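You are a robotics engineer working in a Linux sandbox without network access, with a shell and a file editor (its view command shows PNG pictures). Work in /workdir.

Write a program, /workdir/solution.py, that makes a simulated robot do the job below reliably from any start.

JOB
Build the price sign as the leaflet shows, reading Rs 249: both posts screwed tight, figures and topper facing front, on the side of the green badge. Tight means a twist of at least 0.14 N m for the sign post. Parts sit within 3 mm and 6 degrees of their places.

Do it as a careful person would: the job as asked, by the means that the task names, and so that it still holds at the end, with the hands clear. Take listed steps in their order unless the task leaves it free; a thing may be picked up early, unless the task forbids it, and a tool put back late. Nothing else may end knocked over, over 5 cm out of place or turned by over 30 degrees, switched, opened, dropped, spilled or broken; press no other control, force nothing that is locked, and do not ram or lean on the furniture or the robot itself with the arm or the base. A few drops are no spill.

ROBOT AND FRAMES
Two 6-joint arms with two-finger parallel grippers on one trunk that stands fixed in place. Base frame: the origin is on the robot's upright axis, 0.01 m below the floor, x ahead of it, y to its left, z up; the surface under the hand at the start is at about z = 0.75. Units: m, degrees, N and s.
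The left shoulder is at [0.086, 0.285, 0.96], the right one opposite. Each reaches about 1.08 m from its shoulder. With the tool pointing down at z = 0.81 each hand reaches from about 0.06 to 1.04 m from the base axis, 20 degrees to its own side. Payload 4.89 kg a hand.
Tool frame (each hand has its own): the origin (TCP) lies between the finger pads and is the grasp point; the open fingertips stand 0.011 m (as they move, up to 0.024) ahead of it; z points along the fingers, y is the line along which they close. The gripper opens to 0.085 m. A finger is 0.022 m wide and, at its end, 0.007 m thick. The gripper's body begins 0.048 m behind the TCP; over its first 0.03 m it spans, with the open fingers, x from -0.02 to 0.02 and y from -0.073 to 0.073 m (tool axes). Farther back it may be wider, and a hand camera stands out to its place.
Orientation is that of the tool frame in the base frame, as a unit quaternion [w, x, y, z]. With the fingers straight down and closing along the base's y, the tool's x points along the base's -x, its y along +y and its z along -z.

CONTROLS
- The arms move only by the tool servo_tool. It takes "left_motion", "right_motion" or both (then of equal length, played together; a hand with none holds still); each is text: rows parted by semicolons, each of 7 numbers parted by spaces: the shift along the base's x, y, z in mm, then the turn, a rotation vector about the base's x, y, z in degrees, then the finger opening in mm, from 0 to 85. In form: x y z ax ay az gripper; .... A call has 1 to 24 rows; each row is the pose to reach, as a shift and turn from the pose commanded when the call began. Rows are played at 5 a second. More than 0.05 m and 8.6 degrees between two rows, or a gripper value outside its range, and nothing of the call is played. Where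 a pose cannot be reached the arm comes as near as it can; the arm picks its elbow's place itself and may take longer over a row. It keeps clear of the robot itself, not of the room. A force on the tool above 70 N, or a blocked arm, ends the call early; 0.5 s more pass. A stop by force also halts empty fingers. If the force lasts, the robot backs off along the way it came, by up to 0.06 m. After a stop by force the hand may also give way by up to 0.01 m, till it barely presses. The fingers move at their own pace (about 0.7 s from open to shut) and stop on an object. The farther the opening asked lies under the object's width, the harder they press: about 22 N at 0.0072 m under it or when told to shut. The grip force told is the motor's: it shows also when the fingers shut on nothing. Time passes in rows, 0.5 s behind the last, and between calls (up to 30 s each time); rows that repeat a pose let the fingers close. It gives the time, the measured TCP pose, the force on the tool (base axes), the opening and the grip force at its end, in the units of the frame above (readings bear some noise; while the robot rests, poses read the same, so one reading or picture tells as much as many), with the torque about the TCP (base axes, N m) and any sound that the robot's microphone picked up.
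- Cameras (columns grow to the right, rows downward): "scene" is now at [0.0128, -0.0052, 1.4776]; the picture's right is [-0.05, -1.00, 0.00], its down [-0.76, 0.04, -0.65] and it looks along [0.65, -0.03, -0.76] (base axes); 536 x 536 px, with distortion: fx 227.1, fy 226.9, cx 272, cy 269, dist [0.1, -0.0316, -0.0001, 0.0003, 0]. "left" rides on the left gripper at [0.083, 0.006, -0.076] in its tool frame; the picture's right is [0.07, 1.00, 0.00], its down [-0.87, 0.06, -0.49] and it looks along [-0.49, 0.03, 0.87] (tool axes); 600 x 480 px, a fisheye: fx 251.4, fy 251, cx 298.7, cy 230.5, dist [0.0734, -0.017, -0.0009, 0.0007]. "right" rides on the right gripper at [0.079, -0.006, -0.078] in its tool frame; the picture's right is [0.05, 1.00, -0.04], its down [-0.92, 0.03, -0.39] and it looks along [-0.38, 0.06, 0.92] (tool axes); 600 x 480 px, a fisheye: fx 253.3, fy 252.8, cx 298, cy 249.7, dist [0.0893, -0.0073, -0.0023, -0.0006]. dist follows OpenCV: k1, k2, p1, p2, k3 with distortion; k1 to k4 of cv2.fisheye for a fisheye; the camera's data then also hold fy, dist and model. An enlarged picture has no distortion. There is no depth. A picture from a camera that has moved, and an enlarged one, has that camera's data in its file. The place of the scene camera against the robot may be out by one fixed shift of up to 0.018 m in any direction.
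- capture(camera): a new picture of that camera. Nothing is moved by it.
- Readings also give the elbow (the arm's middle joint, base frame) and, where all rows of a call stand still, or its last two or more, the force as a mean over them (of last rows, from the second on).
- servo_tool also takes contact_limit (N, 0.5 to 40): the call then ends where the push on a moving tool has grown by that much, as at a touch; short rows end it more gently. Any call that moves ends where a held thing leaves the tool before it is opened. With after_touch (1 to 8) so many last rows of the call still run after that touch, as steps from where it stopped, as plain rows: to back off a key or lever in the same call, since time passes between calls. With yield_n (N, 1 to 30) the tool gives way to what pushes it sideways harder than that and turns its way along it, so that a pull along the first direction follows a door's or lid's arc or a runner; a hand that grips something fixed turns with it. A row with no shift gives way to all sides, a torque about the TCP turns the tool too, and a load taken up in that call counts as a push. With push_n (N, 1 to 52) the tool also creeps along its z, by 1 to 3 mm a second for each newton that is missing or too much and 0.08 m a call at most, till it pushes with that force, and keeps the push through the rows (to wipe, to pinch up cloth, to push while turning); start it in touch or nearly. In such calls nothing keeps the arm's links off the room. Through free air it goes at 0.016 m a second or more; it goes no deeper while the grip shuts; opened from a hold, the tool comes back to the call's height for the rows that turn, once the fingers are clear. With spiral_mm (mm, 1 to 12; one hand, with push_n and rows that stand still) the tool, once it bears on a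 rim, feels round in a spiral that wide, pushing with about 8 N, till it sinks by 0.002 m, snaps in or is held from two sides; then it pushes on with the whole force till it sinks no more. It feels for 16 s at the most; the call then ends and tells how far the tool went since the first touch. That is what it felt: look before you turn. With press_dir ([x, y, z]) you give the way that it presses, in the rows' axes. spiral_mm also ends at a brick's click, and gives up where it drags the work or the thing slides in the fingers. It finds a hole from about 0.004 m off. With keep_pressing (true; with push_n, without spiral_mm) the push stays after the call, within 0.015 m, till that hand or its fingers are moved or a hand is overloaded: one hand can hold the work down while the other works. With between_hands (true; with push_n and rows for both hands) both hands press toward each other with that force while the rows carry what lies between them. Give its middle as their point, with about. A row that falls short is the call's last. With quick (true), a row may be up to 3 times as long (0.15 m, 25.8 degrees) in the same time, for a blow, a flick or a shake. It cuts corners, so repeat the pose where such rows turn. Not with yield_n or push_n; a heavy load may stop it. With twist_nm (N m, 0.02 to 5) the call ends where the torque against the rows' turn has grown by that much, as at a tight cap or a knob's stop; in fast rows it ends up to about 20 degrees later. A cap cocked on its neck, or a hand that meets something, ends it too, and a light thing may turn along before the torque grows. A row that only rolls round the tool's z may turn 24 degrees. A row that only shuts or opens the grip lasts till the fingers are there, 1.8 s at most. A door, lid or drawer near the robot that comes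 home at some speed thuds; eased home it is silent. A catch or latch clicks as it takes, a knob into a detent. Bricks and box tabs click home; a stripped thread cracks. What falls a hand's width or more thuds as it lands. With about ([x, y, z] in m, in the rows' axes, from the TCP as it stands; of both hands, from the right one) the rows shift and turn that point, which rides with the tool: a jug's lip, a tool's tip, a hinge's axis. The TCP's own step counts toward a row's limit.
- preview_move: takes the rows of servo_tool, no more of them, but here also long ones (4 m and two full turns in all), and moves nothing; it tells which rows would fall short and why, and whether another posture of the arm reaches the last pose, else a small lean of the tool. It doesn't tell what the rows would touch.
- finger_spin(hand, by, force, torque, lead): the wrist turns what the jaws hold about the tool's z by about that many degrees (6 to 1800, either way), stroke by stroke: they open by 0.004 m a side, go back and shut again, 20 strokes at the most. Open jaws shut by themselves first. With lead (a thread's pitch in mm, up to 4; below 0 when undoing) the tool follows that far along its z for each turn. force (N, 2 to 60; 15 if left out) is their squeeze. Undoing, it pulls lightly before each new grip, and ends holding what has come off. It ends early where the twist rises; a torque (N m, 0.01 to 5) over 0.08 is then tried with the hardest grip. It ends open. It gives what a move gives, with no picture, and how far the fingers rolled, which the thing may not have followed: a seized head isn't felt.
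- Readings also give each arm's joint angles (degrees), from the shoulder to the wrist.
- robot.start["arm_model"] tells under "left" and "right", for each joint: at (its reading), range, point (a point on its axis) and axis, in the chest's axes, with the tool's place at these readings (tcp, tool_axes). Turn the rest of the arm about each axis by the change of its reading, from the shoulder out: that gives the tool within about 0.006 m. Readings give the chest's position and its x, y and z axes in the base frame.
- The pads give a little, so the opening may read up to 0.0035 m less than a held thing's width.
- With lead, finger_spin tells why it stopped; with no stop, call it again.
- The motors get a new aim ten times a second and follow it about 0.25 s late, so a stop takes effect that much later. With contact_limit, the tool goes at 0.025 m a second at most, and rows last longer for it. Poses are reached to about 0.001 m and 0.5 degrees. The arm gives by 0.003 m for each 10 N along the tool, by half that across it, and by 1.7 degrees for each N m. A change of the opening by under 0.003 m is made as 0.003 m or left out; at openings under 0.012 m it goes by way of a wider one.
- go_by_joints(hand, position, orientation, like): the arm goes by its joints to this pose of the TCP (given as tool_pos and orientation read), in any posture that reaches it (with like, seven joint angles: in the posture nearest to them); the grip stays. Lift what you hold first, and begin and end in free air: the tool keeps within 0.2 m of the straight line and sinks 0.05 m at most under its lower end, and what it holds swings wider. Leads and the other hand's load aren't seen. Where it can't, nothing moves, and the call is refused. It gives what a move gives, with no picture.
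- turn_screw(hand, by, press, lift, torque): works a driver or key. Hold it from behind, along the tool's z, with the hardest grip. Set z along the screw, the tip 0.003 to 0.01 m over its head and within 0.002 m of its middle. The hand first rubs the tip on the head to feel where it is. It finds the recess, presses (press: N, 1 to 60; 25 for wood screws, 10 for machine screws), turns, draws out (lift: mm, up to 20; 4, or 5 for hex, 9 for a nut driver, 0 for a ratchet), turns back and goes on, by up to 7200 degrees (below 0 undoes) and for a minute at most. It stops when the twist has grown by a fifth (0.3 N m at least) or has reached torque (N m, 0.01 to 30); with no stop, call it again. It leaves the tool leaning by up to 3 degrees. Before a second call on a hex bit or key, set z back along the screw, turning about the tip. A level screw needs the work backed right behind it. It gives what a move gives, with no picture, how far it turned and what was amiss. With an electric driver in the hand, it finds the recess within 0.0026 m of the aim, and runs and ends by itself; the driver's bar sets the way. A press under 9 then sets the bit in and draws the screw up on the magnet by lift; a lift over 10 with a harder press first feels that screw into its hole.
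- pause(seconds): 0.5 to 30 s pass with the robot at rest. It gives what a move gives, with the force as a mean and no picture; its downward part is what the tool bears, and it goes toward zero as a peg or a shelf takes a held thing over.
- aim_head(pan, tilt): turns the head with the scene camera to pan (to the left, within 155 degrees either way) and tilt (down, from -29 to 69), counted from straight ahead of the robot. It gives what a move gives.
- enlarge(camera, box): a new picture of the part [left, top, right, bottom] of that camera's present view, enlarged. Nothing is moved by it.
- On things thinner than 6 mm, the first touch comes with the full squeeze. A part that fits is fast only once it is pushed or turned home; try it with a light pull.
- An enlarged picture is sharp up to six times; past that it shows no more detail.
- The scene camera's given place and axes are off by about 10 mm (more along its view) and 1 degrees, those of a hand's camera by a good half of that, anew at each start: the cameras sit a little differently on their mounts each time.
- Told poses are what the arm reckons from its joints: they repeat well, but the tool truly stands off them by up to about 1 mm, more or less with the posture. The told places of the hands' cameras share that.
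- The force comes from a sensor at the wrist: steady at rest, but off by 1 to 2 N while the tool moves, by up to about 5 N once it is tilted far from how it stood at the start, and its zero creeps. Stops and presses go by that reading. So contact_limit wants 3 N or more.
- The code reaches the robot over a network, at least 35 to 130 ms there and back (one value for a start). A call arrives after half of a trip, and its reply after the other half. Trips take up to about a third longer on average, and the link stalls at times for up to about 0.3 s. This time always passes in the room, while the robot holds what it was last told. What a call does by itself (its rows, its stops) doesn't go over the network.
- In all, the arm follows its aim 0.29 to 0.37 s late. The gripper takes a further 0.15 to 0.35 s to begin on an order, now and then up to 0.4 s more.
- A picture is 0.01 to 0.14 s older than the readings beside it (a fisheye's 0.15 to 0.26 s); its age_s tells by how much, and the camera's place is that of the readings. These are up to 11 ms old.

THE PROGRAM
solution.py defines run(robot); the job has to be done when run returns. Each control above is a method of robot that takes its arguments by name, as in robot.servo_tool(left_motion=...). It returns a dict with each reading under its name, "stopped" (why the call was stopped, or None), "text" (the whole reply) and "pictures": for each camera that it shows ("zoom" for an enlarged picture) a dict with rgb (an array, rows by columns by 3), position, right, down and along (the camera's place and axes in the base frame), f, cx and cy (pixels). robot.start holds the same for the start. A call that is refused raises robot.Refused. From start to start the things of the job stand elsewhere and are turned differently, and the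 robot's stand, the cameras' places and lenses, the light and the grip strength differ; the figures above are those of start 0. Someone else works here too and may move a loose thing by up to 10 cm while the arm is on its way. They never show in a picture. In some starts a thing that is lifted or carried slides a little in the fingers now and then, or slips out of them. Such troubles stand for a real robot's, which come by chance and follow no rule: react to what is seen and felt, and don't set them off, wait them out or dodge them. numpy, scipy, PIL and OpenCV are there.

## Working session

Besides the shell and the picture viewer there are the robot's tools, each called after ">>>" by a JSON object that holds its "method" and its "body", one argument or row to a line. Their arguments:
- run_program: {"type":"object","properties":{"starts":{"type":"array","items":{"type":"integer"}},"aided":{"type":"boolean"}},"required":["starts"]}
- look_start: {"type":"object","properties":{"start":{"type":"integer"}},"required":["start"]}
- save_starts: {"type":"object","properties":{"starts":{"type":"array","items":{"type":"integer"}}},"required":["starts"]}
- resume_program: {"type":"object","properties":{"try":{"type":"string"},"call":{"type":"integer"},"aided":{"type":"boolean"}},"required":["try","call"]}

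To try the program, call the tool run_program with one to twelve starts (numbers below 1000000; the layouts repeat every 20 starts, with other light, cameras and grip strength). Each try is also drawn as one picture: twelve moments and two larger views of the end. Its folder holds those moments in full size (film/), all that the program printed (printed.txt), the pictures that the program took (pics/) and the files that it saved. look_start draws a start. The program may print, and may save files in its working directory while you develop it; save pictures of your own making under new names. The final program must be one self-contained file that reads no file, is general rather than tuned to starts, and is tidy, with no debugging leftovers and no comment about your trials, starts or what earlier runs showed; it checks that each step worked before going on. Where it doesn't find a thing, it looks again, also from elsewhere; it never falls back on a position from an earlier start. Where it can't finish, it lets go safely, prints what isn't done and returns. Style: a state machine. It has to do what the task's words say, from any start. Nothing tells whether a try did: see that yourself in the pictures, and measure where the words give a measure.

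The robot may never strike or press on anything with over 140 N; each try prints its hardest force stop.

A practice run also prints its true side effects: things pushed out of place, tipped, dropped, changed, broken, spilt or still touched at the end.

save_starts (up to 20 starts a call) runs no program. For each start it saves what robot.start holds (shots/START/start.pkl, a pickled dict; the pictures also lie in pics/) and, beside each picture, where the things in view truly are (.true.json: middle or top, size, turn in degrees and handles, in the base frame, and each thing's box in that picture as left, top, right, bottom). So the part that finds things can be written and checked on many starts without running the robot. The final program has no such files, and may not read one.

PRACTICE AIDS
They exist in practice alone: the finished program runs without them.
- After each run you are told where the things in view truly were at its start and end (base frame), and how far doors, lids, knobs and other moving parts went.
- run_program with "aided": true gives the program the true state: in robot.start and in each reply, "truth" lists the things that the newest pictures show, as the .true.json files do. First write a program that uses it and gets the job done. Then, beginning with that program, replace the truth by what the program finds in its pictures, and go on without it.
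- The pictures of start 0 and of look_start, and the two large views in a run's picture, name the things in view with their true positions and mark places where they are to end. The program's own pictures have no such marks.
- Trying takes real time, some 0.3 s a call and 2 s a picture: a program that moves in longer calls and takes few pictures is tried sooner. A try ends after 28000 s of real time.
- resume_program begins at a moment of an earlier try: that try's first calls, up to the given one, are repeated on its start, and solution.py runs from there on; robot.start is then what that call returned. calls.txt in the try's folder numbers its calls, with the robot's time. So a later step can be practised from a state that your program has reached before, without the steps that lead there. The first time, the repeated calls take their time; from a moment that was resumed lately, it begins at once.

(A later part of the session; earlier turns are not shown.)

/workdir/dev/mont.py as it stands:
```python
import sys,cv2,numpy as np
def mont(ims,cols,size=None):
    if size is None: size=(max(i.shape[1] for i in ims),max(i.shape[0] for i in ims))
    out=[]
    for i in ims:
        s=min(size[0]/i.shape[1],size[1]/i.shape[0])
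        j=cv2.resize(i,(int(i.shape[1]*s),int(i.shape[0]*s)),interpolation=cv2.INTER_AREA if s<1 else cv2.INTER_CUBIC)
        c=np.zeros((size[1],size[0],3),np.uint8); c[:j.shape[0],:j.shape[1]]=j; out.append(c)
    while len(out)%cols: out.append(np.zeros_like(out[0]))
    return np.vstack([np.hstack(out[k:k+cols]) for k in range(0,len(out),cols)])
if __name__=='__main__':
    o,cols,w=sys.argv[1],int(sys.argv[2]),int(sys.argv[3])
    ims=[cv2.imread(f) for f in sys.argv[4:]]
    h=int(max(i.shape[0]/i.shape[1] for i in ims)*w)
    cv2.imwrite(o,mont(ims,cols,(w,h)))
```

```bash
cd /workdir && cat src/45_plan.py src/37_scene.py; cat dev/brief.py dev/chaos.py dev/drop.py
```

```text
# ----------------------------------------------------------------------------
# The leaflet's steps, and the ways to take hold of the parts.
# ----------------------------------------------------------------------------

# A part's place over the foot's middle, the kinds that carry it, and how far it goes in.
Step = namedtuple("Step", "name kind label x z carriers depth")
FRAME_SEAT = FOOT_TOP + POST_SHOULDER
STEPS = [
    *(Step(f"{side} post", "post", None, x, FOOT_TOP, ("foot",), STUD_TOP - FOOT_TOP)
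      for side, x in (("right", STUD_X), ("left", -STUD_X))),
    Step("frame", "frame", None, 0, FRAME_SEAT, ("foot", "post"), POST_TOP - POST_SHOULDER),
    *(Step(f"tile {label}", "tile", label, (slot - 1.5) * SLOT_PITCH, FRAME_SEAT + SLOT_FLOOR, ("frame",),
           FRAME_TOP - SLOT_FLOOR) for slot, label in enumerate(("Rs", "2", "4", "9"))),
    Step("topper", "topper", "offer", 0, FRAME_SEAT + FRAME_TOP - HOLE_DEPTH, ("frame",), HOLE_DEPTH),
]

# The tool's pose in the part's frame, the width held, the opening before, how much worse than the best
# the hold is, whether it is square and roomy enough for taking over, and whether the part can be put in with it.
Grasp = namedtuple("Grasp", "pose width opening cost plain final")
PITCHES = (0, -20, 20, -40, 40)


def top_grasps(kind, shape, scale):
    """Holds from the part's top, as it is put in."""
    width, middle, depths, offsets, tilts = {
        "post": (16, 0, (41, 30, 22), (0,), (0,)),
        "frame": (12.2, 0.3, (32, 22, 13), (0, -SLOT_PITCH, SLOT_PITCH), (0, -15, 15)),
        "tile": (5, 0, (20,), (0, -7, 7), (0,)),
        "topper": (8, 0, (32, 20), (0, -25, 25), (0, -15, 15)),
    }[kind]
    sides = range(0, 360, 15 if kind == "post" else 180)
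    for depth, offset, tilt, side, play in itertools.product(depths, offsets, tilts, sides, (16, 9)):
        tips = (scale * offset, middle, shape.high[2] - scale * depth)
        cost = (depths[0] - depth) / 10 + abs(offset) / 15 + abs(tilt) / 8 + (16 - play) / 5
        pose = from_above(tips, side, tilt) @ shift(-fingertip(width) * Z)
        yield Grasp(pose, scale * width, width + play, cost, (tilt, play) == (0, 16), True)


def post_grasps(scale):
    """Holds on a post from its side, by its base or its shaft."""
    spots = ((10, 25.8, 0), (16, 25.8, 1.5), (3, 25.8, 2), (37, 16, 2), (60, 16, 3))
    for (z, width, cost), sink, spin, camera_side, pitch, play in itertools.product(
            spots, (7, 3.5), range(0, 360, 15), (-1, 1), PITCHES, (14, 8)):
        pose = turn(spin * Z) @ pose_from(scale * z * Z, Y, camera_side * Z) @ turn(pitch * Y)
        yield Grasp(pose @ shift((sink - fingertip(width)) * Z), scale * width, scale * width + play,
                    cost + (7 - sink) * 0.8 + (1 + camera_side) / 2 + abs(pitch) / 20 + (14 - play) / 5,
                    (sink, spin % 90, pitch, play) == (7, 0, 0, 14), False)


def plate_grasps(shape):
    """Holds on a plate, or on one of its legs, by two opposite sides and coming in over a third."""
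    axes = np.eye(3)
    for body, (closing, entering, along) in itertools.product([shape.plate, *shape.hulls[len(shape.boxes):]],
                                                              itertools.permutations(range(3))):
        width, deep, long = np.ptp(body, axis=1)[[closing, entering, along]]
        if width > 70:
            continue
        depths = {min(20, deep + 5), min(16, deep - 1.2), min(11, deep - 1.2)}
        offsets = 0.205 * long * np.arange(-2, 3) if long > 25 else (0,)
        for way, camera_side, offset, depth, pitch, play in itertools.product(
                (-1, 1), (-1, 1), offsets, depths, PITCHES, (14, 8)):
            inward, corner = way * axes[entering], FINGER_WIDTH / 2 * abs(np.sin(np.radians(pitch)))
            tips = body.mean(1) + offset * axes[along] + (depth - corner - deep / 2) * inward
            pose = pose_from(tips, inward, camera_side * axes[along]) @ turn(pitch * Y) @ shift(-fingertip(width) * Z)
            cost = distance(tips, shape.plate.mean(1)) / 30 + 1 - depth / max(depths) + abs(pitch) / 15
            yield Grasp(pose, width, width + play, cost + (14 - play) / 5,
                        (depth, pitch, play) == (max(depths), 0, 14), False)


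def presses(part):
    """Ways to set the shut fingertips on a part that lies flat, to drag it. They count as holds without a width."""
    middle, size = part.shape.plate.mean(1), np.ptp(part.shape.plate, axis=1)
    for offset, side, tilt in itertools.product((0 * X, X, -X, Z, -Z), range(0, 360, 30), (0, -25, 25)):
        tips = apply(part.pose, middle + offset * size / 4) + size[1] / 2 * Z
        pose = from_above(tips + FINGER_WIDTH / 2 * abs(np.sin(np.radians(tilt))) * Z, side, tilt)
        yield Grasp(inverse(part.pose) @ pose @ shift(-fingertip(0) * Z), 0, 0,
                    4 + offset.any() + abs(tilt) / 25, False, False)


@functools.lru_cache
def all_grasps(kind, scene):
    others = post_grasps(scene.scale) if kind == "post" else plate_grasps(scene.shapes[kind])
    return [*top_grasps(kind, scene.shapes[kind], scene.scale), *others]


def standoff(part, pose, height=46.0):
    """The tool's pose drawn back along the fingers, till it is well above the loose parts."""
    return pose @ shift((max(part.top, TOPPER_TOP) + height - pose[2, 3]) / pose[2, 2] * Z)


def room_to_take(arm, scene, part, grasp):
    """How far the hand stays from other things on its way to the hold; nothing if it meets the part."""
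    pose = part.pose @ grasp.pose
    if arm.gripper_at(pose, grasp.opening).least_clearance(part.skin) < -2:
        return 0.0
    room, start = np.inf, standoff(part, pose)
    for share, opening in ((0, grasp.opening), (1, 85), *((share, grasp.opening) for share in (0.2, 0.45, 0.7))):
        if room > 0.5:
            gripper = arm.gripper_at(arm.within_reach(pose + share * (start - pose)), opening)
            room = min(room, scene.room_for(gripper, part))
    return room


def fit_together(giver, given, taker, taken):
    """Whether both hands have room on a part at once, at an angle at which they can meet."""
    if not -0.4 < given.pose[:3, 2] @ taken.pose[:3, 2] < 0.7:
        return False
    openings = ((given.width, taken.opening + 6), (given.width, taken.width), (given.width + 12, taken.width))
    return all(taker.gripper_at(taken.pose, coming).least_clearance(giver.gripper_at(given.pose, going).skin, 4.0) > 3
               for going, coming in openings)


def way_to_drag(arm, scene, part, press):
    """The shortest free way along the ground to where a flat part can be pinched from above; None if there is none."""
    at_holder_height = part.twin_at(shift(max(0.0, part.bottom + HOLDER_TOP - part.middle[2]) * Z) @ part.pose)
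    pinches = [arm.gripper_at(part.pose @ grasp.pose, grasp.opening) for grasp in all_grasps(part.kind, scene)
               if grasp.cost < 0.7 and grasp.opening < 70 and slant(part.pose @ grasp.pose) < 10]

    def room(body, way):
        return scene.room_for(body.twin_at(shift(way) @ body.pose), part)

    bodies = {body: min(room(body, 0 * Z), 2) - 1.5 for body in (at_holder_height, arm.gripper_at(part.pose @ press.pose, 0))}
    directions = [apply(part.pose @ turn(side * Y), X) - place(part.pose) for side in range(0, 360, 15)]
    for length in range(8, 130, 8):
        ways = [length * unit(direction * (1, 1, 0)) for direction in directions]
        directions = [way for way in ways if all(room(body, way) > least for body, least in bodies.items())]
        rooms = [max((room(pinch, way + HOLDER_TOP / 2 * Z) for pinch in pinches), default=0) for way in directions]
        if max(rooms, default=0) > 7:
            return directions[np.argmax(rooms)]
    return None


def way_out(arm, scene):
    """Poses that lift the held part: straight up, or out from under what hangs over it."""
    def tightness(way):
        rows = arm.path([*way, shift(140 * Z) @ way[-1]], 20)
        bodies = [body for row in rows for body in (arm.load.twin_at(row @ arm.in_hand), arm.gripper_at(row, arm.width))]
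        return sum(max(0.0, 4 - scene.room_for(body)) for body in bodies) + len(rows) / 2

    straight = [shift(19 * Z) @ arm.aim]
    if tightness(straight) < 8:
        return straight
    return min([straight] + [[shift(rise * Z) @ arm.aim, shift(apply(turn(side * Z), (reach, 0, rise))) @ arm.aim]
                             for rise, reach, side in itertools.product((19, 3), (25, 55, 95), range(0, 360, 45))],
               key=tightness)


class Scene:
    """What is known to be where. fixtures are points on the board and its holders."""

    PIECES = {"topper": 1, "tile": 8, "frame": 1, "post": 2}
    ON_THE_LEVEL = (2.5, 2.5, 0.5, 0.3, 0.3, 5.0)
    NEAR_THE_LEVEL = (2.5, 2.5, 1.2, 2.0, 2.0, 4.0)
    ANYHOW = (2.5, 2.5, 2.5, 4.0, 4.0, 4.0)
    CONFIRMED = {"topper": 0.55, "tile": 0.55, "frame": 0.55, "post": 0.5}

    def __init__(self, scale, foot_pose):
        self.scale = scale
        self.shapes = kit_shapes(scale)
        self.foot = Thing("foot", self.shapes["foot"], foot_pose)
        self.sign = [self.foot]
        self.loose, self.bystanders, self.surveyed = [], [], []
        self.fixtures = np.zeros((0, 3))
        self.random = np.random.default_rng(0)

    def but(self, *left_out):
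        return [thing for thing in self.sign + self.loose + self.bystanders if thing not in left_out]

    def missing(self, kind):
        return self.PIECES[kind] - sum(thing.kind == kind for thing in self.but())

    def is_on_foot(self, thing):
        return self.foot.clearance([thing.middle * (1, 1, 0)])[0] < 1

    def knows_round(self, point):
        return any(np.abs(point - centre)[:2].max() < 130 for centre in self.surveyed)

    def room_for(self, body, *ignored):
        """How far a thing stays from the table and from all that is known, up to 30 mm."""
        points = body.skin
        return min(points[:, 2].min() + BOARD_THICKNESS + 2.5, body.least_clearance(self.fixtures),
                   *(thing.least_clearance(points) for thing in self.but(body, *ignored)))

    def update(self, views, centre, fallen, hint):
        """Drops what has gone from the patch round the centre, and adds what is new there.

        With fallen, things are also looked for as a fall may have left them. hint is a thing that may be there.
        """
        self.surveyed.append(centre)
        for thing in list(self.loose):
            if sum(view.shows(thing.corners, self.but(thing)).mean() > 0.7 for view in views) > 1:
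                spread = self.ON_THE_LEVEL if lean(thing.pose) < 2 else self.ANYHOW
                if settle(thing, views, spread, self.but(thing), restarts=4).support < self.CONFIRMED[thing.kind]:
                    self.loose.remove(thing)
        ground = Ground(views, centre, 190, self.but(self.foot))
        for kind in ("topper", "tile", "frame"):
            self.add_by_outline(ground, kind, [np.eye(4)], self.ON_THE_LEVEL, doubt=0.12 * fallen)
            while fallen and self.missing(kind) and self.add_by_colour(ground, centre, kind):
                pass
        elsewhere = np.abs(self.fixtures - centre)[:, :2].max(1) > 130
        self.fixtures = np.vstack([self.fixtures[elsewhere], ground.holders()])
        self.add_posts(ground, fallen)
        if hint:
            self.add_best(ground, [hint.twin_at(hint.pose)], self.ANYHOW, doubt=0.05)
        self.fixtures = np.vstack([self.fixtures, ground.board()])
        for thing in self.unread():
            self.read(thing, views)

    def add_posts(self, ground, fallen):
        post, levels = self.shapes["post"], (0, -BOARD_THICKNESS, self.scale * FOOT_TOP)[:3 if fallen else 1]
        restings = [resting for level in levels for resting in (shift(level * Z), lying_post(post, level))]
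        restings += [lying_post(post, level, angle) for level in levels[:2] for angle in (-16, -8, 8, 16, 24) if fallen]
        self.add_by_outline(ground, "post", restings, self.NEAR_THE_LEVEL if fallen else self.ON_THE_LEVEL)

    def add_by_outline(self, ground, kind, restings, spread, doubt=0.0):
        """Adds the things of a kind that rest in one of the given ways. Guesses at one spot are rivals."""
        shape, count = self.shapes[kind], self.missing(kind)
        scored = [guess for resting in restings if count for guess in ground.likely_poses(shape, resting, count + 3)]
        guesses = [Thing(kind, shape, pose) for score, pose in sorted(scored, key=lambda guess: -guess[0])
                   if score > (0.27 if kind == "post" else 0.38)]
        while guesses and self.missing(kind):
            near = [guess for guess in guesses if distance(guess.middle, guesses[0].middle) < 20 * (kind == "post") + 1]
            guesses = [guess for guess in guesses if guess not in near]
            twins = [guess for guess in near if not self.is_taken(guess)][:5]
            twins += [twin.turned_over(Z) for twin in twins if kind == "frame"]
            if twins:
                self.add_best(ground, twins, spread, doubt)

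    def add_by_colour(self, ground, centre, kind):
        """Adds one plate of a kind, in whatever pose. False if there is none."""
        silhouettes = Silhouettes(ground.views, self.shapes[kind], self.but())
        low, high = centre[:2] - 220, np.minimum(centre[:2] + 220, (np.inf, BOARD_BACK + 90))
        for lump in silhouettes.lumps((*low, 2 - BOARD_THICKNESS), (*high, 190)):
            thing = Thing(kind, self.shapes[kind], silhouettes.likely_pose(lump, self.random))
            axes = (0 * X, X, Y, Z)[:{"tile": 1, "topper": 2, "frame": 4}[kind]]
            twins = [twin.turned_over(axis) for twin in (thing.levelled(), thing) for axis in axes]
            if self.add_best(ground, twins, self.ANYHOW):
                return True
        return False

    def add_best(self, ground, twins, spread, doubt=0.0):
        """Adds the twin that fits the views best, in place of any worse fit to the same thing. False if none fits."""
        others = [other for other in self.but() if other in self.sign or not twins[0].overlaps(other)]
        twins = sorted((settle(twin, ground.views, spread, others) for twin in twins), key=lambda twin: -twin.support)
        if 0.3 < twins[0].support < 0.75:
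            twins = [settle(twin, ground.views, spread, others, restarts=12) for twin in twins[:3]]
        thing = max(twins, key=lambda twin: twin.support)
        worse = [other for other in self.loose
                 if other.kind == thing.kind and other.support < thing.support and thing.overlaps(other)]
        if (thing.support < self.CONFIRMED[thing.kind] + doubt or self.is_taken(thing, *worse)
                or not (worse or self.missing(thing.kind))):
            return False
        self.loose = [other for other in self.loose if other not in worse] + [thing]
        ground.leave_out([thing])
        return True

    def is_taken(self, thing, *ignored):
        """Whether something else is known to be in the thing's place."""
        holders = self.fixtures[self.fixtures[:, 2] > 0]
        return (any(map(thing.overlaps, self.but(thing, *ignored))) or thing.bottom < -BOARD_THICKNESS - 6
                or thing.kind == "post" and np.sum(thing.clearance(holders) < 0) > 25)

    def unread(self):
        return [thing for thing in self.loose if thing.kind in ("tile", "topper") and not thing.label]

    def read(self, thing, views):
        """Notes what a tile or the topper says, and on which side."""
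        twins = [thing.turned_over(axis) for axis in (0 * Z, Z, Y, X)[:4 if thing.kind == "tile" else 2]]
        readings = [(*read_front(twin, views, self.but(thing)), twin) for twin in twins]
        _, label, twin = max(readings, key=lambda reading: reading[0] + 0.1 * reading[2].stands)
        if label:
            thing.pose, thing.label = twin.pose, label
        elif label == "":
            thing.pose = twin.turned_over(Z).pose
            thing.label = "offer" if thing.kind == "topper" else thing.label

    def move_sign(self, foot_pose):
        move = foot_pose @ inverse(self.foot.pose)
        for thing in self.sign:
            thing.pose = move @ thing.pose


"""brief.py RUN [from_time [to_time]] : compact log (surveys show only what changed)"""
import sys,re
t0=float(sys.argv[2]) if len(sys.argv)>2 else 0; t1=float(sys.argv[3]) if len(sys.argv)>3 else 1e9
full=len(sys.argv)>4
last=[]
for l in open('/workdir/runs/'+sys.argv[1]+'/out.txt'):
    l=l.rstrip()
    try: t=float(l.split()[0])
    except: print(l[:200]); continue
    if ' survey ' in l:
        head,rest=re.split(r' (?:True|False|None) ?',l,maxsplit=1)
        items=[x for x in rest.split('; ') if x]
        def key(x): return x.split()[0].split('=')[0],[int(v) for v in re.search(r'\[(.*?)\]',x).group(1).split()]
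        same=lambda a,b: key(a)[0]==key(b)[0] and max(abs(p-q) for p,q in zip(key(a)[1],key(b)[1]))<5
        n=re.search(r'\[(\d+)',head).group(1); cnt=head.count(',')+1
        l='%6.1f survey %s+%d %s new: %s gone: %s'%(t,n,cnt,head.split('] ')[-1],[x for x in items if not any(same(x,y) for y in last)],[y.split(' h')[0] for y in last if not any(same(x,y) for x in items)]); last=items
    elif not full and any(w in l for w in (' roll ',' settle ',' together ',' read [',' grip ',' feel ',' cal ',' meet ','== recover','== insert','== screw','== pick','== find_part','leaflet','== calib','== find_foot')): continue
    if t0<=t<=t1: print(re.sub(' +',' ',l)[:230])


# ---- development: staged drops, and parts that are not where they were seen ----
_DONE = []
_travel = Hands.travel
def _chaos_travel(self, arm, goal, roughly=False):
    if arm.load and _J[0].steps and _J[0].step.name not in _DONE and _rng.random() < 0.55:
        _DONE.append(_J[0].step.name); _DROP['due'] = True
    return _travel(self, arm, goal, roughly)
Hands.travel = _chaos_travel
_reach = Job.reach
def _chaos_reach(self):
    if not self.setbacks and _rng.random() < 0.1:
        move = apply(turn(_rng.uniform(0, 360) * Z), _rng.uniform(10, 100) * X)
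        self.part.pose = shift(move) @ self.part.pose
        log('   MOVED', self.part.kind, move)
    return _reach(self)
Job.reach = _chaos_reach
def print(*a): log('PRINT', *a); 'Setback' in a[0] or builtins.print(*a)


# ---- development: open the fingers at a random point of a carry ----
_rng = np.random.default_rng()
_DROP = {'due': False, 'count': 0}
_play = Arm.play
def _dropping_play(self, rows, **options):
    if not (_DROP['due'] and self.load and not options and len(rows) > 6):
        return _play(self, rows, **options)
    _DROP['due'] = False; _DROP['count'] += 1
    k = int(_rng.integers(0, min(len(rows), 21)))
    poses = [self.job @ row for row in (rows + [rows[-1]] * 3)[:k + 4]]
    text = "; ".join(" ".join(f"{v:.3f}" for v in (*(place(p) - place(self.commanded)), *rotation_between(self.commanded, p), 0 if i < k else min(85, self.width + 8))) for i, p in enumerate(poses))
    log('   DROP', self.load.kind, 'row', k, 'of', len(rows), 'at', place(rows[k]))
    self.readings.update(self.robot.servo_tool(**{self.name + "_motion": text}))
    self.commanded = self.told if self.readings['stopped'] else poses[-1]
    return _play(self, [self.aim])
Arm.play = _dropping_play
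def _truth(job):
    for x in _R.get('truth', []):
        if any(w in x['name'] for w in ('post', 'tile', 'frame', 'topper')):
            c = apply(inverse(job.arm.job), 1000 * np.array(x['centre']))
            yield x['name'], c, {k: v for k, v in x.items() if k not in ('name', 'centre', 'box')}
```

```bash
cd /workdir && python dev/brief.py 021_start409 | cut -c1-220 | tail -70
```

```text
 86.8 survey 19+3 [225. 10.] new: ['tile=5 [233 19 33] h-0 l0 0.77', 'tile=2 [145 39 32] h11 l0 0.87', 'tile [304 -64 32] h-0 l0 0.79', 'tile=Rs [243 -84 32] h168 l0 0.97', 'tile [291 4 33] h-172 l0 0.94', 'tile [145 -76
 107.5 survey 22+3 [-225. 10.] new: ['topper=offer [-207 108 42] h180 l1 0.87', 'frame [-224 24 29] h180 l0 0.86', 'post [-144 -60 10] h-155 l96 0.77', 'post [-256 -64 40] h0 l0 0.87'] gone: []
 107.5 choose True left [-255.97 -64.05 40.28] side 120 lean 180 [ 0. 0. 64.19] (15.656613588702267, 32, 0.0, True, True) room 29.9
 107.5 == reach right post left call 76 cpu 14
 133.9 == align right post left call 84 cpu 14
 143.7 PRINT Setback in align: the sign has been moved
 145.9 == align right post left call 91 cpu 15
 160.5 PRINT Setback in align: the place for the right post cannot be made out
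 169.5 == align right post left call 102 cpu 17
 176.8 PRINT Setback in align: the place for the right post cannot be made out
 184.9 == align right post left call 111 cpu 18
 192.4 PRINT Setback in align: the place for the right post cannot be made out
 200.6 == put_down right post left call 120 cpu 19
 216.2 == track_part right post left call 126 cpu 19
 224.5 ! stopped in row 17 (left hand): the force on the tool passed its limit at 85 N (the readings are from |
 225.6 PRINT Setback in track_part: the right hand did not get there (stopped in row 17 (left hand): the force on the tool passed its limit at 85 N (the readings are from after the stop) (hand on the other arm); the comm
 227.8 choose True right [-144.47 -60.09 10.31] side -65 lean 174 [ 0. 16.94 9.79] (25.246289411782406, 39.246289411782406, 0.0, True, False) room 8.9
 227.8 == reach right post right call 131 cpu 40
 249.8 ! stopped in row 6 (left hand): the force on the tool passed its limit at 98 N (the readings are from |
 250.9 PRINT Setback in reach: the right hand did not get there (stopped in row 6 (left hand): the force on the tool passed its limit at 98 N (the readings are from after the stop) (hand on the other arm); the commanded 
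 253.1 == track_part right post right call 135 cpu 40
 294.8 survey 37+7 [-144.47 -60.09] new: [] gone: ['post [-256 -64 40]']
 294.8 choose True right [-146.26 -60.92 9.73] side -66 lean 174 [ 0. 16.94 9.79] (25.246289411782406, 39.246289411782406, 0.0, True, False) room 8.2
 294.8 == reach right post right call 161 cpu 77
 343.3 == hand_over right post right call 169 cpu 77
 343.3 PRINT Setback in hand_over: the hands cannot meet
 347.4 == hand_over right post right call 171 cpu 79
 347.4 PRINT Setback in hand_over: the hands cannot meet
 351.3 == hand_over right post right call 173 cpu 80
 351.3 PRINT Setback in hand_over: the hands cannot meet
 355.2 == hand_over right post right call 175 cpu 82
 355.2 PRINT Setback in hand_over: the hands cannot meet
 359.6 == put_down right post right call 177 cpu 84
 359.6 PRINT Setback in put_down: the right arm has no smooth way to its goal
 364.8 == put_down right post right call 179 cpu 87
 364.8 PRINT Setback in put_down: the right arm has no smooth way to its goal
 369.9 == put_down right post right call 181 cpu 90
 369.9 PRINT Setback in put_down: the right arm has no smooth way to its goal
 374.8 == put_down right post right call 183 cpu 93
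 374.8 PRINT Setback in put_down: the right arm has no smooth way to its goal
 379.7 == put_down right post right call 185 cpu 96
 379.7 PRINT Setback in put_down: the right arm has no smooth way to its goal
 379.7 PRINT Not done: right post, left post, frame, tile Rs, tile 2, tile 4, tile 9, topper
```

```bash
cd /workdir && python dev/brief.py 021_start409 0 230 full | cut -c1-260; ls runs/021_start409; cat dev/trace.py; cat dev/views.py
```

```text
 0.0 == find_foot right post left call 2 cpu 0
 0.0 == calibrate right post left call 4 cpu 0
 32.8 cal 8 [676.06 24.58 759.68] -85.07 [-3.11 8.14 -5.78 0.15 -0.7 0.17] scale 0.9786 sup 0.97
 68.0 cal 8 [675.56 24.81 758.92] -85.02 [ 4.16 -0.66 -2.41 -0.04 -0.22 0.32] scale 0.9785 sup 0.97
 73.2 leaflet 18 [(array([ 55.7 , 220.12, -12. ]), 4.085850715637207, array([-312.77, 154.19]))]
 86.8 survey 19+3 [225. 10.] new: ['tile=5 [233 19 33] h-0 l0 0.77', 'tile=2 [145 39 32] h11 l0 0.87', 'tile [304 -64 32] h-0 l0 0.79', 'tile=Rs [243 -84 32] h168 l0 0.97', 'tile [291 4 33] h-172 l0 0.94', 'tile [145 -76 32] h-15 
 107.5 survey 22+3 [-225. 10.] new: ['topper=offer [-207 108 42] h180 l1 0.87', 'frame [-224 24 29] h180 l0 0.86', 'post [-144 -60 10] h-155 l96 0.77', 'post [-256 -64 40] h0 l0 0.87'] gone: []
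 107.5 == find_part right post left call 76 cpu 10
 107.5 choose True left [-255.97 -64.05 40.28] side 120 lean 180 [ 0. 0. 64.19] (15.656613588702267, 32, 0.0, True, True) room 29.9
 107.5 == reach right post left call 76 cpu 14
 125.5 settle post [25] moved [-0.28 -0.05 0.03 0.07 -0.11 -0.06] sup 0.93
 130.8 == pick right post left call 82 cpu 14
 132.3 grip left w 15.5 F [ 0.6 -0.05 -0.1 ] 40.1
 133.9 feel left False left [-0.34 0.44 -0.14] off [-309.68 -64.64 5.63 0.09 -0.14 -0.02]
 133.9 == align right post left call 84 cpu 14
 140.9 settle foot [26] moved [ 9.28 -0.2 -0. 0. 0. 1.98] sup 0.70
 143.7 PRINT Setback in align: the sign has been moved
 143.7 == recover right post left call 89 cpu 15
 145.9 == align right post left call 91 cpu 15
 160.5 settle post [28, 29] moved [ 0.1 -0.03 -1.04 0.55 -0.02 -0. ] sup 0.72
 160.5 together [-0.23 0.09 0.27 -0.1 0.05 0. ] sup 0.78 carrier [-1.95 0.01 0.63 -0.01 0.04 -0.09] 0.14 cam [-0.12 -0.39 0.17]
 160.5 PRINT Setback in align: the place for the right post cannot be made out
 160.5 == recover right post left call 99 cpu 17
 169.5 == align right post left call 102 cpu 17
 176.8 settle post [31, 32] moved [ 0.13 0.02 -0.99 0.5 0.02 -0. ] sup 0.82
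 176.8 together [-0.19 0.11 0.36 -0.14 -0.01 0. ] sup 0.80 carrier [-2.15 0.16 0.48 0.1 0.09 -0.24] 0.19 cam [-0.34 -0.1 0.33]
 176.8 PRINT Setback in align: the place for the right post cannot be made out
 176.8 == recover right post left call 108 cpu 18
 184.9 == align right post left call 111 cpu 18
 192.4 settle post [34, 35] moved [-0.15 0.15 -0.89 0.49 0.13 -0. ] sup 0.83
 192.4 together [ 0.04 0.07 0.37 -0.18 -0.17 0. ] sup 0.83 carrier [-0.56 -1.07 0.18 -0.01 -0.04 1.08] 0.16 cam [-0.09 0.14 0.53]
 192.4 PRINT Setback in align: the place for the right post cannot be made out
 192.4 == recover right post left call 117 cpu 19
 200.6 == put_down right post left call 120 cpu 19
 210.9 feel left False left [ 0.13 0. -0.36] off [ 1.75 -181.77 -64.85 -0.06 0.07 77.08]
 216.2 == track_part right post left call 126 cpu 19
 224.5 ! stopped in row 17 (left hand): the force on the tool passed its limit at 85 N (the readings are from |
 225.6 PRINT Setback in track_part: the right hand did not get there (stopped in row 17 (left hand): the force on the tool passed its limit at 85 N (the readings are from after the stop) (hand on the other arm); the commanded pose
 225.6 == recover right post left call 129 cpu 20
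 227.8 == find_part right post left call 131 cpu 20
 227.8 choose True right [-144.47 -60.09 10.31] side -65 lean 174 [ 0. 16.94 9.79] (25.246289411782406, 39.246289411782406, 0.0, True, False) room 8.9
 227.8 == reach right post right call 131 cpu 40
calls.txt
data.pkl
film
film.png
out.txt
pics
printed.txt
solution.py


# ---- development logging ----
import builtins, pickle, time, traceback
_f = open('out.txt', 'w'); _R = {}; _DUMP = {'views': [], 'events': []}
np.set_printoptions(precision=2, suppress=True, linewidth=200, legacy='1.25')
def log(*a): builtins.print('%6.1f' % _R.get('time', 0), *a, file=_f, flush=True)
def print(*a): log('PRINT', *a); builtins.print(*a)
def six(p): return np.r_[place(p), rotation_between(np.eye(4), p)]
def _wrap(owner, name, after=None, before=None):
    old = getattr(owner, name) if owner else globals()[name]
    def new(*a, **k):
        b = before(*a, **k) if before else None
        r = old(*a, **k)
        if after: after(r, b, *a, **k)
        return r
    if owner: setattr(owner, name, new)
    else: globals()[name] = new
_n = [0]
def _v(r, b, self, picture, pose, blockers=()):
    _n[0] += 1; self.number = _n[0]
    _DUMP['views'].append(dict(number=_n[0], meta={k: v for k, v in picture.items() if k != 'rgb'}, pose=pose, blockers=[(x.shape.boxes, x.pose) for x in blockers]))
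_wrap(View, '__init__', _v)
_T = {}
def _note(name, k, reply):
    _R.update(reply); t = reply['text']; st = reply['stopped'] or ''
    if st and 'as was asked' not in st and 'torque grew' not in st or 'ound' in t or 'reach' in t: log('   !', st[:100], '|', ' '.join(l[:160] for l in t.split('\n') if 'ound' in l or 'reach' in l or 'first touch' in l))
    for x in reply.get('truth', []):
        c = 1000 * np.array(x['centre']); n = x['name']
        if 'post' not in n and n in _T and distance(c[:2], _T[n][:2]) > 8 and abs(c[2] - _T[n][2]) < 3: log('   TRUTH moved', n, _T[n], c)
        _T[n] = c
def _th(t): return (t.kind, t.pose.copy(), t.label, t.support)
def _save(): pickle.dump(_DUMP, open('data.pkl', 'wb'))
def _state(name):
    def before(self):
        log('==', name, self.steps[0].name if self.steps else '', self.arm.name, 'call', _calls[0], 'cpu %.0f' % time.process_time())
        _DUMP['events'].append(('state', name, _n[0], _calls[0], dict(scale=self.scene.scale, sign=[_th(t) for t in self.scene.sign], loose=[_th(t) for t in self.scene.loose], fixtures=self.scene.fixtures, arms=[(a.job, a.mount_error) for a in self.hands.arms], steps=len(self.steps), order=[tuple(s) for s in self.steps], by=[(t.shape.boxes, t.pose) for t in self.scene.bystanders])))
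    return before
for _s in State:
    if _s is not State.END: _wrap(Job, _s.value, before=_state(_s.value))
_wrap(None, 'calibrate', lambda r, b, V, *a: log('  cal', len(V), place(r[0]), '%.2f' % heading(r[0]), six(r[1]), 'scale %.4f sup %.2f' % r[2:]))
_wrap(Scene, 'update', lambda r, b, self, V, c, w=None, h=None: log('  survey', [v.number for v in V], c[:2], w, '; '.join('%s%s %s h%.0f l%.0f %.2f' % (t.kind, '' if t.label is None else '=' + t.label, t.middle.round().astype(int), heading(t.pose), lean(t.pose), t.support) for t in self.loose)))
_wrap(None, 'read_front', lambda r, b, t, V, o: r[0] and len(V) < 3 and log('   read', [v.number for v in V], t.middle.round(), '%.2f' % r[0], repr(r[1])))
_in = []
def _set(r, b, t, V, *a, **k):
    if len(V) < 3 and not _in:
        log('   settle', t.kind, [v.number for v in V], 'moved', six(inverse(b) @ t.pose), 'sup %.2f' % t.support); _DUMP['events'].append(('fit', [(v.number, v.pose) for v in V], [_th(t)], b))
_wrap(None, 'settle', _set, lambda t, *a, **k: t.pose.copy())
_wrap(None, 'settle_slid', lambda *a, **k: (_in.pop(), _set(*a, **k)), lambda t, *a, **k: (_in.append(1), t.pose.copy())[1])
def _tog(r, b, t, ax, sp, C, V, o):
    log('   together', six(inverse(b[0]) @ t.pose), 'sup %.2f' % t.support, 'carrier', six(inverse(b[1][0]) @ C[0].pose) if C else '', '%.2f' % r, 'cam', V[1].eye - b[2]); _DUMP['events'].append(('fit', [(v.number, v.pose) for v in V], [_th(x) for x in (t, *C)], b[0]))
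_wrap(None, 'settle_together', _tog, lambda t, ax, sp, C, V, o: (t.pose.copy(), [c.pose.copy() for c in C], V[1].eye))
_wrap(None, 'find_leaflet', lambda r, b, v: log('  leaflet', v.number, [(place(t.pose), heading(t.pose), t.shape.boxes[0, 0]) for t in r]))
_wrap(Arm, 'wipe', lambda r, b, s, w: log('   wipe', w, 'went', place(s.pose) - b, 'F', s.force), lambda s, w: place(s.pose))
_wrap(Arm, 'feel_for_ground', lambda r, b, s, w: log('   ground', place(s.pose) - b, 'tips at %.1f' % (s.pose[2, 3] - fingertip(w))), lambda s, w: place(s.pose))
_wrap(Job, 'note_turned', lambda r, b, s, fl: angle_between(fl, np.eye(4)) > 10 and log('   turned', np.diag(fl)))
_wrap(None, 'way_out', lambda r, b, a, s: len(r) > 1 and log('   way out', place(r[1]) - place(a.aim)))
_wrap(Job, 'plan_hand_over', lambda r, b, s: log('   meet', place(r[0]), r[0][:3, 2], 'take', place(r[1].pose), r[1].pose[:3, 2], r[1][1:]))
_wrap(Job, 'choose_among', lambda r, b, self, p: log('  choose', r, *((self.arm.name, self.part.middle, 'side %.0f lean %.0f' % (heading(self.part.pose @ self.grasp.pose), lean(self.part.pose @ self.grasp.pose)), place(self.grasp.pose), self.grasp[1:], 'room %.1f' % self.scene.room_for(self.arm.gripper_at(self.part.pose @ self.grasp.pose, self.grasp.opening), self.part)) if r else ())))
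_wrap(Arm, 'grip', lambda r, b, self, o: o == 0 and log('   grip', self.name, 'w %.1f' % self.width, 'F', self.force, self.readings[self.name + '_grip_force']))
_wrap(Arm, 'roll', lambda r, b, self, d, **k: self.opening == 0 and log('   roll %.0f -> %.0f' % (d, self.roll_of(self.pose)), 'tw %.3f' % self.twist, 'F', self.force))
_J = []
def _off(self): return six(inverse(_J[0].seat()) @ self.load.pose) if self.load else ''
_wrap(Arm, 'feel', lambda r, b, self, *g, **k: (r or self.load) and log('   feel', self.name, r, 'left', place(g[-1]) - place(self.pose), 'off', _off(self)))
_wrap(Arm, 'press', lambda r, b, self, d, **k: log('   press', k, 'F', self.force, 'off', _off(self)))
Arm.force = property(lambda self: np.array(self.readings[self.name + "_wrist_force"]) @ self.job[:3, :3])
_calls = [0]
class _Robot:
    def __init__(self, robot): self._r = robot; self.start = robot.start; self.Refused = robot.Refused
    def __getattr__(self, name):
        def call(**k):
            _calls[0] += 1
            r = getattr(self._r, name)(**k); _note(name, k, r)
            return r
        return call
def run(robot):
    try:
        _J.append(Job(_Robot(robot))); _J[0].run()
    except Exception:
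        log(traceback.format_exc()); builtins.print(traceback.format_exc()[-600:])
    _save()
"""views.py cols size RUN:n,n,n ... -> view/v.png"""
exec(open('/workdir/dev/off.py').read())
cols,size=int(sys.argv[1]),int(sys.argv[2]); ims=[]
for a in sys.argv[3:]:
    r,ns=a.split(':'); Zs=zooms('/workdir/runs/'+r)
    for n in ns.split(','):
        im=cv2.resize(cv2.imread(Zs[int(n)-1]),(size,size),interpolation=cv2.INTER_AREA); cv2.putText(im,r[-3:]+':'+n,(5,18),0,.55,(0,0,255),2); ims.append(im)
while len(ims)%cols: ims.append(0*ims[0])
cv2.imwrite('/workdir/view/v.png',np.vstack([np.hstack(ims[i:i+cols]) for i in range(0,len(ims),cols)]))
```

```bash
cd /workdir && cat src/30_vision.py
```

```text
# ----------------------------------------------------------------------------
# Seeing: pictures, edge fits and searches.
# ----------------------------------------------------------------------------

def camera_pose(picture):
    pose = shift(1000 * np.asarray(picture["position"]))
    axes = np.array([picture["right"], picture["down"], picture["along"]]).T
    pose[:3, :3] = Rotation.from_matrix(axes).as_matrix()
    return pose


def zoom_box(lens, pose, points):
    """The square of a camera's plain picture that holds the points."""
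    rays = apply(inverse(pose), points)
    angle = np.minimum(np.arctan2(np.linalg.norm(rays[:, :2], axis=1), rays[:, 2]), 1.0)
    radius = angle if lens.get("model") == "fisheye" else np.tan(angle)
    k1, k2 = lens.get("dist", (0, 0))[:2]
    radius = radius * (1 + k1 * radius ** 2 + k2 * radius ** 4)
    pixels = (lens["cx"], lens["cy"]) + lens["f"] * radius[:, None] * unit(rays[:, :2])
    size = np.array(lens["rgb"].shape[1::-1])
    half = np.clip(np.ptp(pixels, axis=0).max() / 2 + 5, size.max() / 12, size.min() / 2)
    middle = np.clip((pixels.min(0) + pixels.max(0)) / 2, half, size - half)
    return [int(v) for v in (*(middle - half), *(middle + half))]


def channel(rgb, name):
    red, green, blue = np.moveaxis(rgb, -1, 0)
    if name == "yellow":
        return (np.minimum(red, green) - blue) / (np.maximum(red, green) + 10)
    if name == "red":
        return (red - np.maximum(green, blue)) / (red + 10)
    if name == "green":
        return (green - np.maximum(red, blue)) / (green + 10)
    if name == "brown":
        return (red - blue) / (red + blue + 10)
    return np.log((red + green + blue) / 3 + 10)


class View:
    """An enlarged picture with its camera's pose, and the grippers that stood in its way."""

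    def __init__(self, picture, pose, blockers=()):
        self.rgb = cv2.GaussianBlur(picture["rgb"].astype(np.float32), (0, 0), 0.8)
        self.f = picture["f"]
        self.centre = np.array([picture["cx"], picture["cy"]]) - 0.5
        self.told, self.pose, self.blockers = camera_pose(picture), pose, list(blockers)
        self.grain = float(np.median(np.linalg.norm(np.diff(self.rgb[::4], axis=1), axis=2)))

    @property
    def eye(self):
        return place(self.pose)

    def project(self, points, pose=None):
        rays = apply(inverse(self.pose if pose is None else pose), points)
        return self.f * rays[..., :2] / np.maximum(rays[..., 2:], 1.0) + self.centre

    def on_level(self, pixels, height):
        rays = np.c_[(pixels - self.centre) / self.f, np.ones(len(pixels))] @ self.pose[:3, :3].T
        return self.eye + rays * ((height - self.eye[2]) / np.minimum(rays[:, 2:], -1e-3))

    def sample(self, pixels):
        pixels = pixels.astype(np.float32)
        return cv2.remap(self.rgb, pixels[..., 0], pixels[..., 1], cv2.INTER_LINEAR,
                         borderMode=cv2.BORDER_REPLICATE)

    def shows(self, points, others=()):
        """Which points lie in the picture, with no gripper or other thing before them."""
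        pixels = self.project(points)
        shown = np.all((pixels > 4) & (pixels < np.array(self.rgb.shape[1::-1]) - 5), axis=1)
        for things, margin in ((self.blockers, 1.0), (others, 0.5)):
            for thing in things:
                shown[shown] = ~thing.hides(self.eye, points[shown], margin)
        return shown

    def covered_by(self, things):
        """The pixels that the things take up, with a margin."""
        covered = np.zeros(self.rgb.shape[:2], np.uint8)
        for thing in things:
            for hull in thing.shape.hulls + (-1.5, 1.5):
                points = apply(thing.pose, list(itertools.product(*np.linspace(*hull.T, 7).T)))
                ahead = points[(points - self.eye) @ self.pose[:3, 2] > 20]
                if len(ahead):
                    cv2.fillConvexPoly(covered, cv2.convexHull(self.project(ahead).astype(np.int32)), 1)
        return covered > 0


class Edges:
    """The picture's edges that lie nearest to a shape's outline, within a reach in mm."""

    def __init__(self, view, camera, shape, pose, reach, others=()):
        back = inverse(pose)
        points, along, falls = shape.outline(apply(back, place(camera)), unit(back[:3, 2]), pose[2, 3] > 45)
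        shown = view.shows(apply(pose, points), others)
        self.points, along, falls = points[shown], along[shown], falls[shown]
        self.pixels = self.normals = np.zeros((0, 2))
        self.found = self.close = np.zeros(0, bool)
        self.per_mm = view.f / apply(inverse(camera) @ pose, shape.middle)[2].clip(50)
        self.reach = float(np.clip(reach * self.per_mm, 2.5, 40))
        if not shown.any():
            return
        pixels = view.project(apply(pose, self.points), camera)
        tangents = unit(view.project(apply(pose, self.points + 0.2 * along), camera) - pixels)
        self.normals = tangents[:, ::-1] * (-1, 1)
        falls = view.project(apply(pose, self.points + 0.2 * falls), camera) - pixels
        sign = np.sign(np.sum(falls * self.normals, 1, keepdims=True))
        steps = np.arange(-int(2 * self.reach) - 3, int(2 * self.reach) + 4) / 2
        across = pixels[:, None] + steps[:, None] * self.normals[:, None]
        profile = np.mean([view.sample(across + k * tangents[:, None]) for k in range(-2, 3)], axis=0)
        slope = np.linalg.norm(profile[:, 2:] - profile[:, :-2], axis=2)
        before, here, after = slope[:, 1:-3], slope[:, 2:-2], slope[:, 3:-1]
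        tone = channel(profile, shape.colour)
        fall = sign * (tone[:, :-6] - tone[:, 6:])
        least = 0.6 + 1.5 * view.grain
        peaks = (here >= before) & (here > after) & (here > least) & ((sign == 0) | (fall > 0.04))
        steps = steps[3:-3]
        merit = peaks * np.sqrt(here) * np.exp(-(steps / self.reach) ** 2)
        best = np.arange(len(merit)), merit.argmax(1)
        curve = np.minimum(before[best] - 2 * here[best] + after[best], -1e-6)
        offsets = steps[best[1]] + np.clip(0.25 * (before[best] - after[best]) / curve, -0.5, 0.5)
        self.pixels = pixels + offsets[:, None] * self.normals
        self.found = peaks.any(1)
        self.close = self.found & (np.abs(offsets) < max(1.0, 0.35 * self.per_mm))

    def misfit(self, view, camera, pose):
        gaps = view.project(apply(pose, self.points), camera) - self.pixels
        return np.sum(gaps * self.normals, 1)[self.found]


def fit_edges(views, shapes, layout, spread, reaches, others=()):
    """Finds the offsets at which the shapes' outlines lie on the pictures' edges.

    layout(offsets) gives the shapes' poses and the cameras' poses; spread is how far each offset
    is expected to go. Returns the offsets and, for each shape, the share of its outline confirmed.
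    """
    spread = np.array(spread, float)
    free = np.flatnonzero(spread)
    offsets = np.zeros(len(spread))

    def match(reach):
        poses, cameras = layout(offsets)
        things = [Thing("", shape, pose) for shape, pose in zip(shapes, poses)]
        return {(i, j): Edges(view, cameras[j], shape, poses[i], reach,
                              [*others, *things[:i], *things[i + 1:]])
                for i, shape in enumerate(shapes) for j, view in enumerate(views)}

    def misfit(edges, at):
        poses, cameras = layout(at)
        return np.concatenate([e.misfit(views[j], cameras[j], poses[i]) / (0.25 * e.reach)
                               for (i, j), e in edges.items()])

    for reach in reaches:
        edges = match(reach)
        gaps = misfit(edges, offsets)
        slopes = np.array([(misfit(edges, offsets + 1e-3 * spread * (np.arange(len(spread)) == k)) - gaps) / 1e-3
                           for k in free]).T
        step = np.zeros(len(free))
        for softness in (16, 4, 1, 1, 1, 1):
            weighted = slopes.T * (0.3 / (1 + (gaps + slopes @ step) ** 2 / softness))
            step = np.linalg.solve(weighted @ slopes + np.eye(len(free)),
                                   -weighted @ gaps - offsets[free] / spread[free])
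        offsets[free] += step * spread[free]
    edges = match(reaches[-1])
    close = [np.concatenate([edges[i, j].close for j in range(len(views))]) for i in range(len(shapes))]
    return offsets, [hits.sum() / max(len(hits), 20) for hits in close]


def settle(thing, views, spread, others=(), axes=None, restarts=0):
    """Moves the thing to where the pictures show it.

    spread is how far it may be off, along and about the given axes (else upright ones at its middle).
    A poor fit is tried anew from poses round about.
    """
    axes = shift(thing.middle) if axes is None else axes
    held = inverse(axes) @ thing.pose
    best, thing.support = np.zeros(6), -1.0
    for jolt in [np.zeros(6), *np.random.default_rng(0).uniform(-1, 1, (restarts, 6))]:
        def layout(offsets, start=best + jolt * spread):
            return [axes @ nudged(np.eye(4), start + offsets) @ held], [view.pose for view in views]

        offsets, (support,) = fit_edges(views, [thing.shape], layout, spread, (3, 2, 1, 0.7), others)
        if support > thing.support + 0.01:
            best = best + jolt * spread + offsets
            thing.pose, thing.support = layout(offsets)[0][0], support
        if thing.support > 0.75:
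            break
    return thing


def settle_slid(part, views, axes, others):
    """Like settle, for a part that may have slid far along the axes' z, and swung about their y."""
    held, best = inverse(axes) @ part.pose, part.twin_at(part.pose)
    swings = range(-42, 43, 3 if part.shape.high[0] > 50 else 7)
    for swing, across in itertools.product(sorted(swings, key=abs), (0, -6, 6)):
        for along in range(0, 41, 4):
            twin = part.twin_at(axes @ shift(across, 0, along) @ turn(swing * Y) @ held)
            if settle(twin, views, (3, 0.7, 3, 0.4, 4, 0.5), others, axes).support > best.support + 0.01:
                best = twin
        if best.support > (0.48 if part.kind == "frame" else 0.65):
            break
    tipped = settle(part.twin_at(best.pose), views, (2, 1, 2, 3, 2, 1), others, axes, restarts=10)
    best = tipped if tipped.support > best.support + 0.07 else best
    part.pose, part.support = best.pose, best.support


def settle_together(part, axes, spread, carriers, views, others):
    """Fits a part and what it goes on, as one body, to two hands' views; the second may be a little off.

    Returns the share of the carriers' outline that is confirmed.
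    """
    middle = shift(part.middle)

    def layout(offsets):
        slide = axes @ nudged(np.eye(4), offsets[:6]) @ inverse(axes)
        move = middle @ nudged(np.eye(4), offsets[6:12]) @ inverse(middle)
        return ([slide @ part.pose] + [move @ carrier.pose for carrier in carriers],
                [views[0].pose, shift(offsets[12:]) @ views[1].pose])

    things = [part, *carriers]
    offsets, supports = fit_edges(views, [thing.shape for thing in things], layout,
                                  (*spread, 1.5, 1.5, 0.5, 0.2, 0.1, 0.7, 0.7, 0.7, 0.7),
                                  (2.5, 2, 1.5, 1, 0.7, 0.5), others)
    for thing, pose, support in zip(things, layout(offsets)[0], supports):
        thing.pose, thing.support = pose, support
    views[1].pose = shift(offsets[12:]) @ views[1].pose
    return np.mean(supports[1:] or [1.0])


def find_badge(view, height):
    """The foot's rough pose with the badge's corners in the picture, for both ways round.

    The likelier way, with the dark foot behind the badge, comes first. Empty if no badge shows.
    """
    green = channel(view.rgb, "green")
    behind = np.array([[(x, y, 0) for x in range(-35, 36, 10)] for y in (30, 40, 50)])
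    for level in (0.08, 0.14, 0.2, 0.03):
        patches = cv2.morphologyEx((green > level).astype(np.uint8), cv2.MORPH_OPEN, np.ones((3, 3)))
        outlines = cv2.findContours(patches, cv2.RETR_EXTERNAL, cv2.CHAIN_APPROX_NONE)[0]
        for outline in sorted(outlines, key=cv2.contourArea, reverse=True)[:8]:
            flat = view.on_level(outline[:, 0], height)[:, :2].astype(np.float32)
            middle, (length, width), angle = cv2.minAreaRect(flat)
            if length < width:
                length, width, angle = width, length, angle + 90
            if 64 < length < 95 and 10 < width < 26 and cv2.contourArea(flat) > 0.75 * length * width:
                corners = np.sign(BADGE - BADGE.mean(0)) * (length / 2, width / 2, 0)
                badges = sorted((shift(*middle, height) @ turn((angle + flip) * Z) for flip in (0, 180)),
                                key=lambda badge: np.median(view.sample(view.project(apply(badge, behind)))))
                return [(badge @ shift(-BADGE.mean(0)), view.project(apply(badge, corners))) for badge in badges]
    return []


def calibrate(views, corners, rough_foot):
    """From views of the foot: its pose as this arm reckons, the camera's mount error, the kit's scale."""
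    spread = np.array([20, 20, 20, 0.15, 0.15, 5, 5, 5, 5, 0.6, 0.6, 0.6, 0.05])

    def unpack(values):
        return rough_foot @ nudged(np.eye(4), values[:6]), nudged(np.eye(4), values[6:12]), 1 + values[12]

    def layout(values):
        foot, mount_error, scale = unpack(values)
        return [np.diag([scale, scale, scale, 1])], [inverse(foot) @ view.told @ mount_error for view in views]

    def corner_misfit(values):
        (pose,), cameras = layout(values)
        return np.concatenate([(view.project(apply(pose, BADGE), camera) - seen).ravel()
                               for view, camera, seen in zip(views, cameras, corners)] + [values / spread])

    start = least_squares(corner_misfit, np.zeros(13), x_scale=spread, loss="soft_l1", f_scale=2).x
    for view, camera in zip(views, layout(start)[1]):
        for blocker in view.blockers:
            blocker.pose = camera @ inverse(view.pose) @ blocker.pose
        view.pose = camera
    rest, (support,) = fit_edges(views, [kit_shapes(1.0)["foot"]], lambda rest: layout(start + rest),
                                 spread, (3, 3, 2, 1.5, 1, 0.7, 0.7))
    return (*unpack(start + rest), support)
```

```bash
cd /workdir && python dev/views.py 2 600 021_start409:26,27 && cat dev/off.py && sed -n 120,140p runs/021_start409/calls.txt | cut -c1-200
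```

```text
"""offline helpers: exec the src files and load recorded views"""
import glob,pickle,sys,time,os,json
for _f in sorted(glob.glob('/workdir/src/*.py')): exec(compile(open(_f).read(),_f,'exec'))
sys.path.insert(0,'/workdir/dev')
from mont import mont
np.set_printoptions(precision=2, suppress=True, linewidth=200)
def zooms(run): return sorted(glob.glob(run+'/pics/*zoom.png'),key=lambda f:int(os.path.basename(f).split('_')[0]))
def loadv(run,d):
    rgb=cv2.imread(zooms(run)[d['number']-1])[:,:,::-1]
    v=View(dict(d['meta'],rgb=rgb),d['pose'],[Thing('g',Shape(b),p) for b,p in d['blockers']]); v.raw=rgb
    return v
def data(run): return pickle.load(open(run+'/data.pkl','rb'))
def draw(v,things,k=1,col=(0,255,0)):
    im=cv2.resize(np.ascontiguousarray(v.raw[:,:,::-1]),None,fx=k,fy=k,interpolation=cv2.INTER_CUBIC)
    for t in things:
        b=inverse(t.pose); p=apply(t.pose,t.shape.outline(apply(b,v.eye),b[:3,2])[0])
        if not len(p): continue
        p=p[v.shows(p,[o for o in things if o is not t])]
        for q in (v.project(p)+0.5)*k-0.5: cv2.circle(im,(int(round(q[0])),int(round(q[1]))),0 if k<2 else 1,col,-1)
    return im
def crop(v,things,focus,size=330,pad=12):
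    p=v.project(focus.corners); c=(p.min(0)+p.max(0))/2; h=np.ptp(p,axis=0).max()/2+pad; k=size/(2*h)
    M=np.array([[k,0,size/2-k*c[0]],[0,k,size/2-k*c[1]]])
    im=cv2.warpAffine(np.ascontiguousarray(v.raw[:,:,::-1]),M,(size,size),flags=cv2.INTER_CUBIC)
    e=Edges(v,v.pose,focus.shape,focus.pose,0.7,[o for o in things if o is not focus])
    if len(e.points):
        for q,ok in zip(v.project(apply(focus.pose,e.points))@M[:,:2].T+M[:,2],e.close): cv2.circle(im,(int(round(q[0])),int(round(q[1]))),1,(0,255,0) if ok else (0,0,255),-1)
    return im
class FakeRobot:
    class Refused(Exception): pass
    def __init__(self,start): self.start=pickle.load(open(f'/workdir/shots/{start%20}/start.pkl','rb'))
    def capture(self,camera): return self.start
def job_at(run,pred):
    """the Job as it stood at the first state event for which pred(name, steps left, event) holds"""
    run='/workdir/runs/'+run; D=data(run); j=Job(FakeRobot(int(run.split('start')[1])))
    e=next(e for e in D['events'] if e[0]=='state' and pred(e[1],e[4]['steps'],e)); s=e[4]
    sc=j.hands.scene=Scene(s['scale'],np.eye(4)); sc.fixtures=s['fixtures']; j.steps=[Step(*x) for x in s['order']] if 'order' in s else STEPS[len(STEPS)-s['steps']:]
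    def th(k,p,l,su): t=Thing(k,sc.shapes[k],p); t.label,t.support=l,su; return t
    sc.sign=[th(*t) for t in s['sign']]; sc.foot=sc.sign[0]; sc.loose=[th(*t) for t in s['loose']]
    for a,(jb,m) in zip(j.hands.arms,s['arms']): a.job,a.mount_error=jb,m
    if 'by' in s: sc.bystanders=[Thing('leaflet',Shape(b,colour='light'),p) for b,p in s['by']]
    else: v=loadv(run,D['views'][0]); v.pose=inverse(j.hands.arms[0].job)@v.pose; sc.bystanders=find_leaflet(v)
    j.view=lambda n: loadv(run,D['views'][n-1])
    return j
120 200.6 s servo_tool
121 203.4 s servo_tool
122 209.0 s servo_tool
123 210.9 s servo_tool
124 212.3 s servo_tool
125 214.0 s servo_tool
126 216.2 s servo_tool
127 220.5 s servo_tool
128 224.5 s servo_tool
129 225.6 s pause
130 226.7 s pause
131 227.8 s pause
132 249.8 s servo_tool
133 250.9 s pause
134 252.0 s pause
135 253.1 s pause
136 256.8 s servo_tool
137 260.9 s servo_tool
138 262.0 s pause
139 262.1 s enlarge
140 263.9 s servo_tool
```

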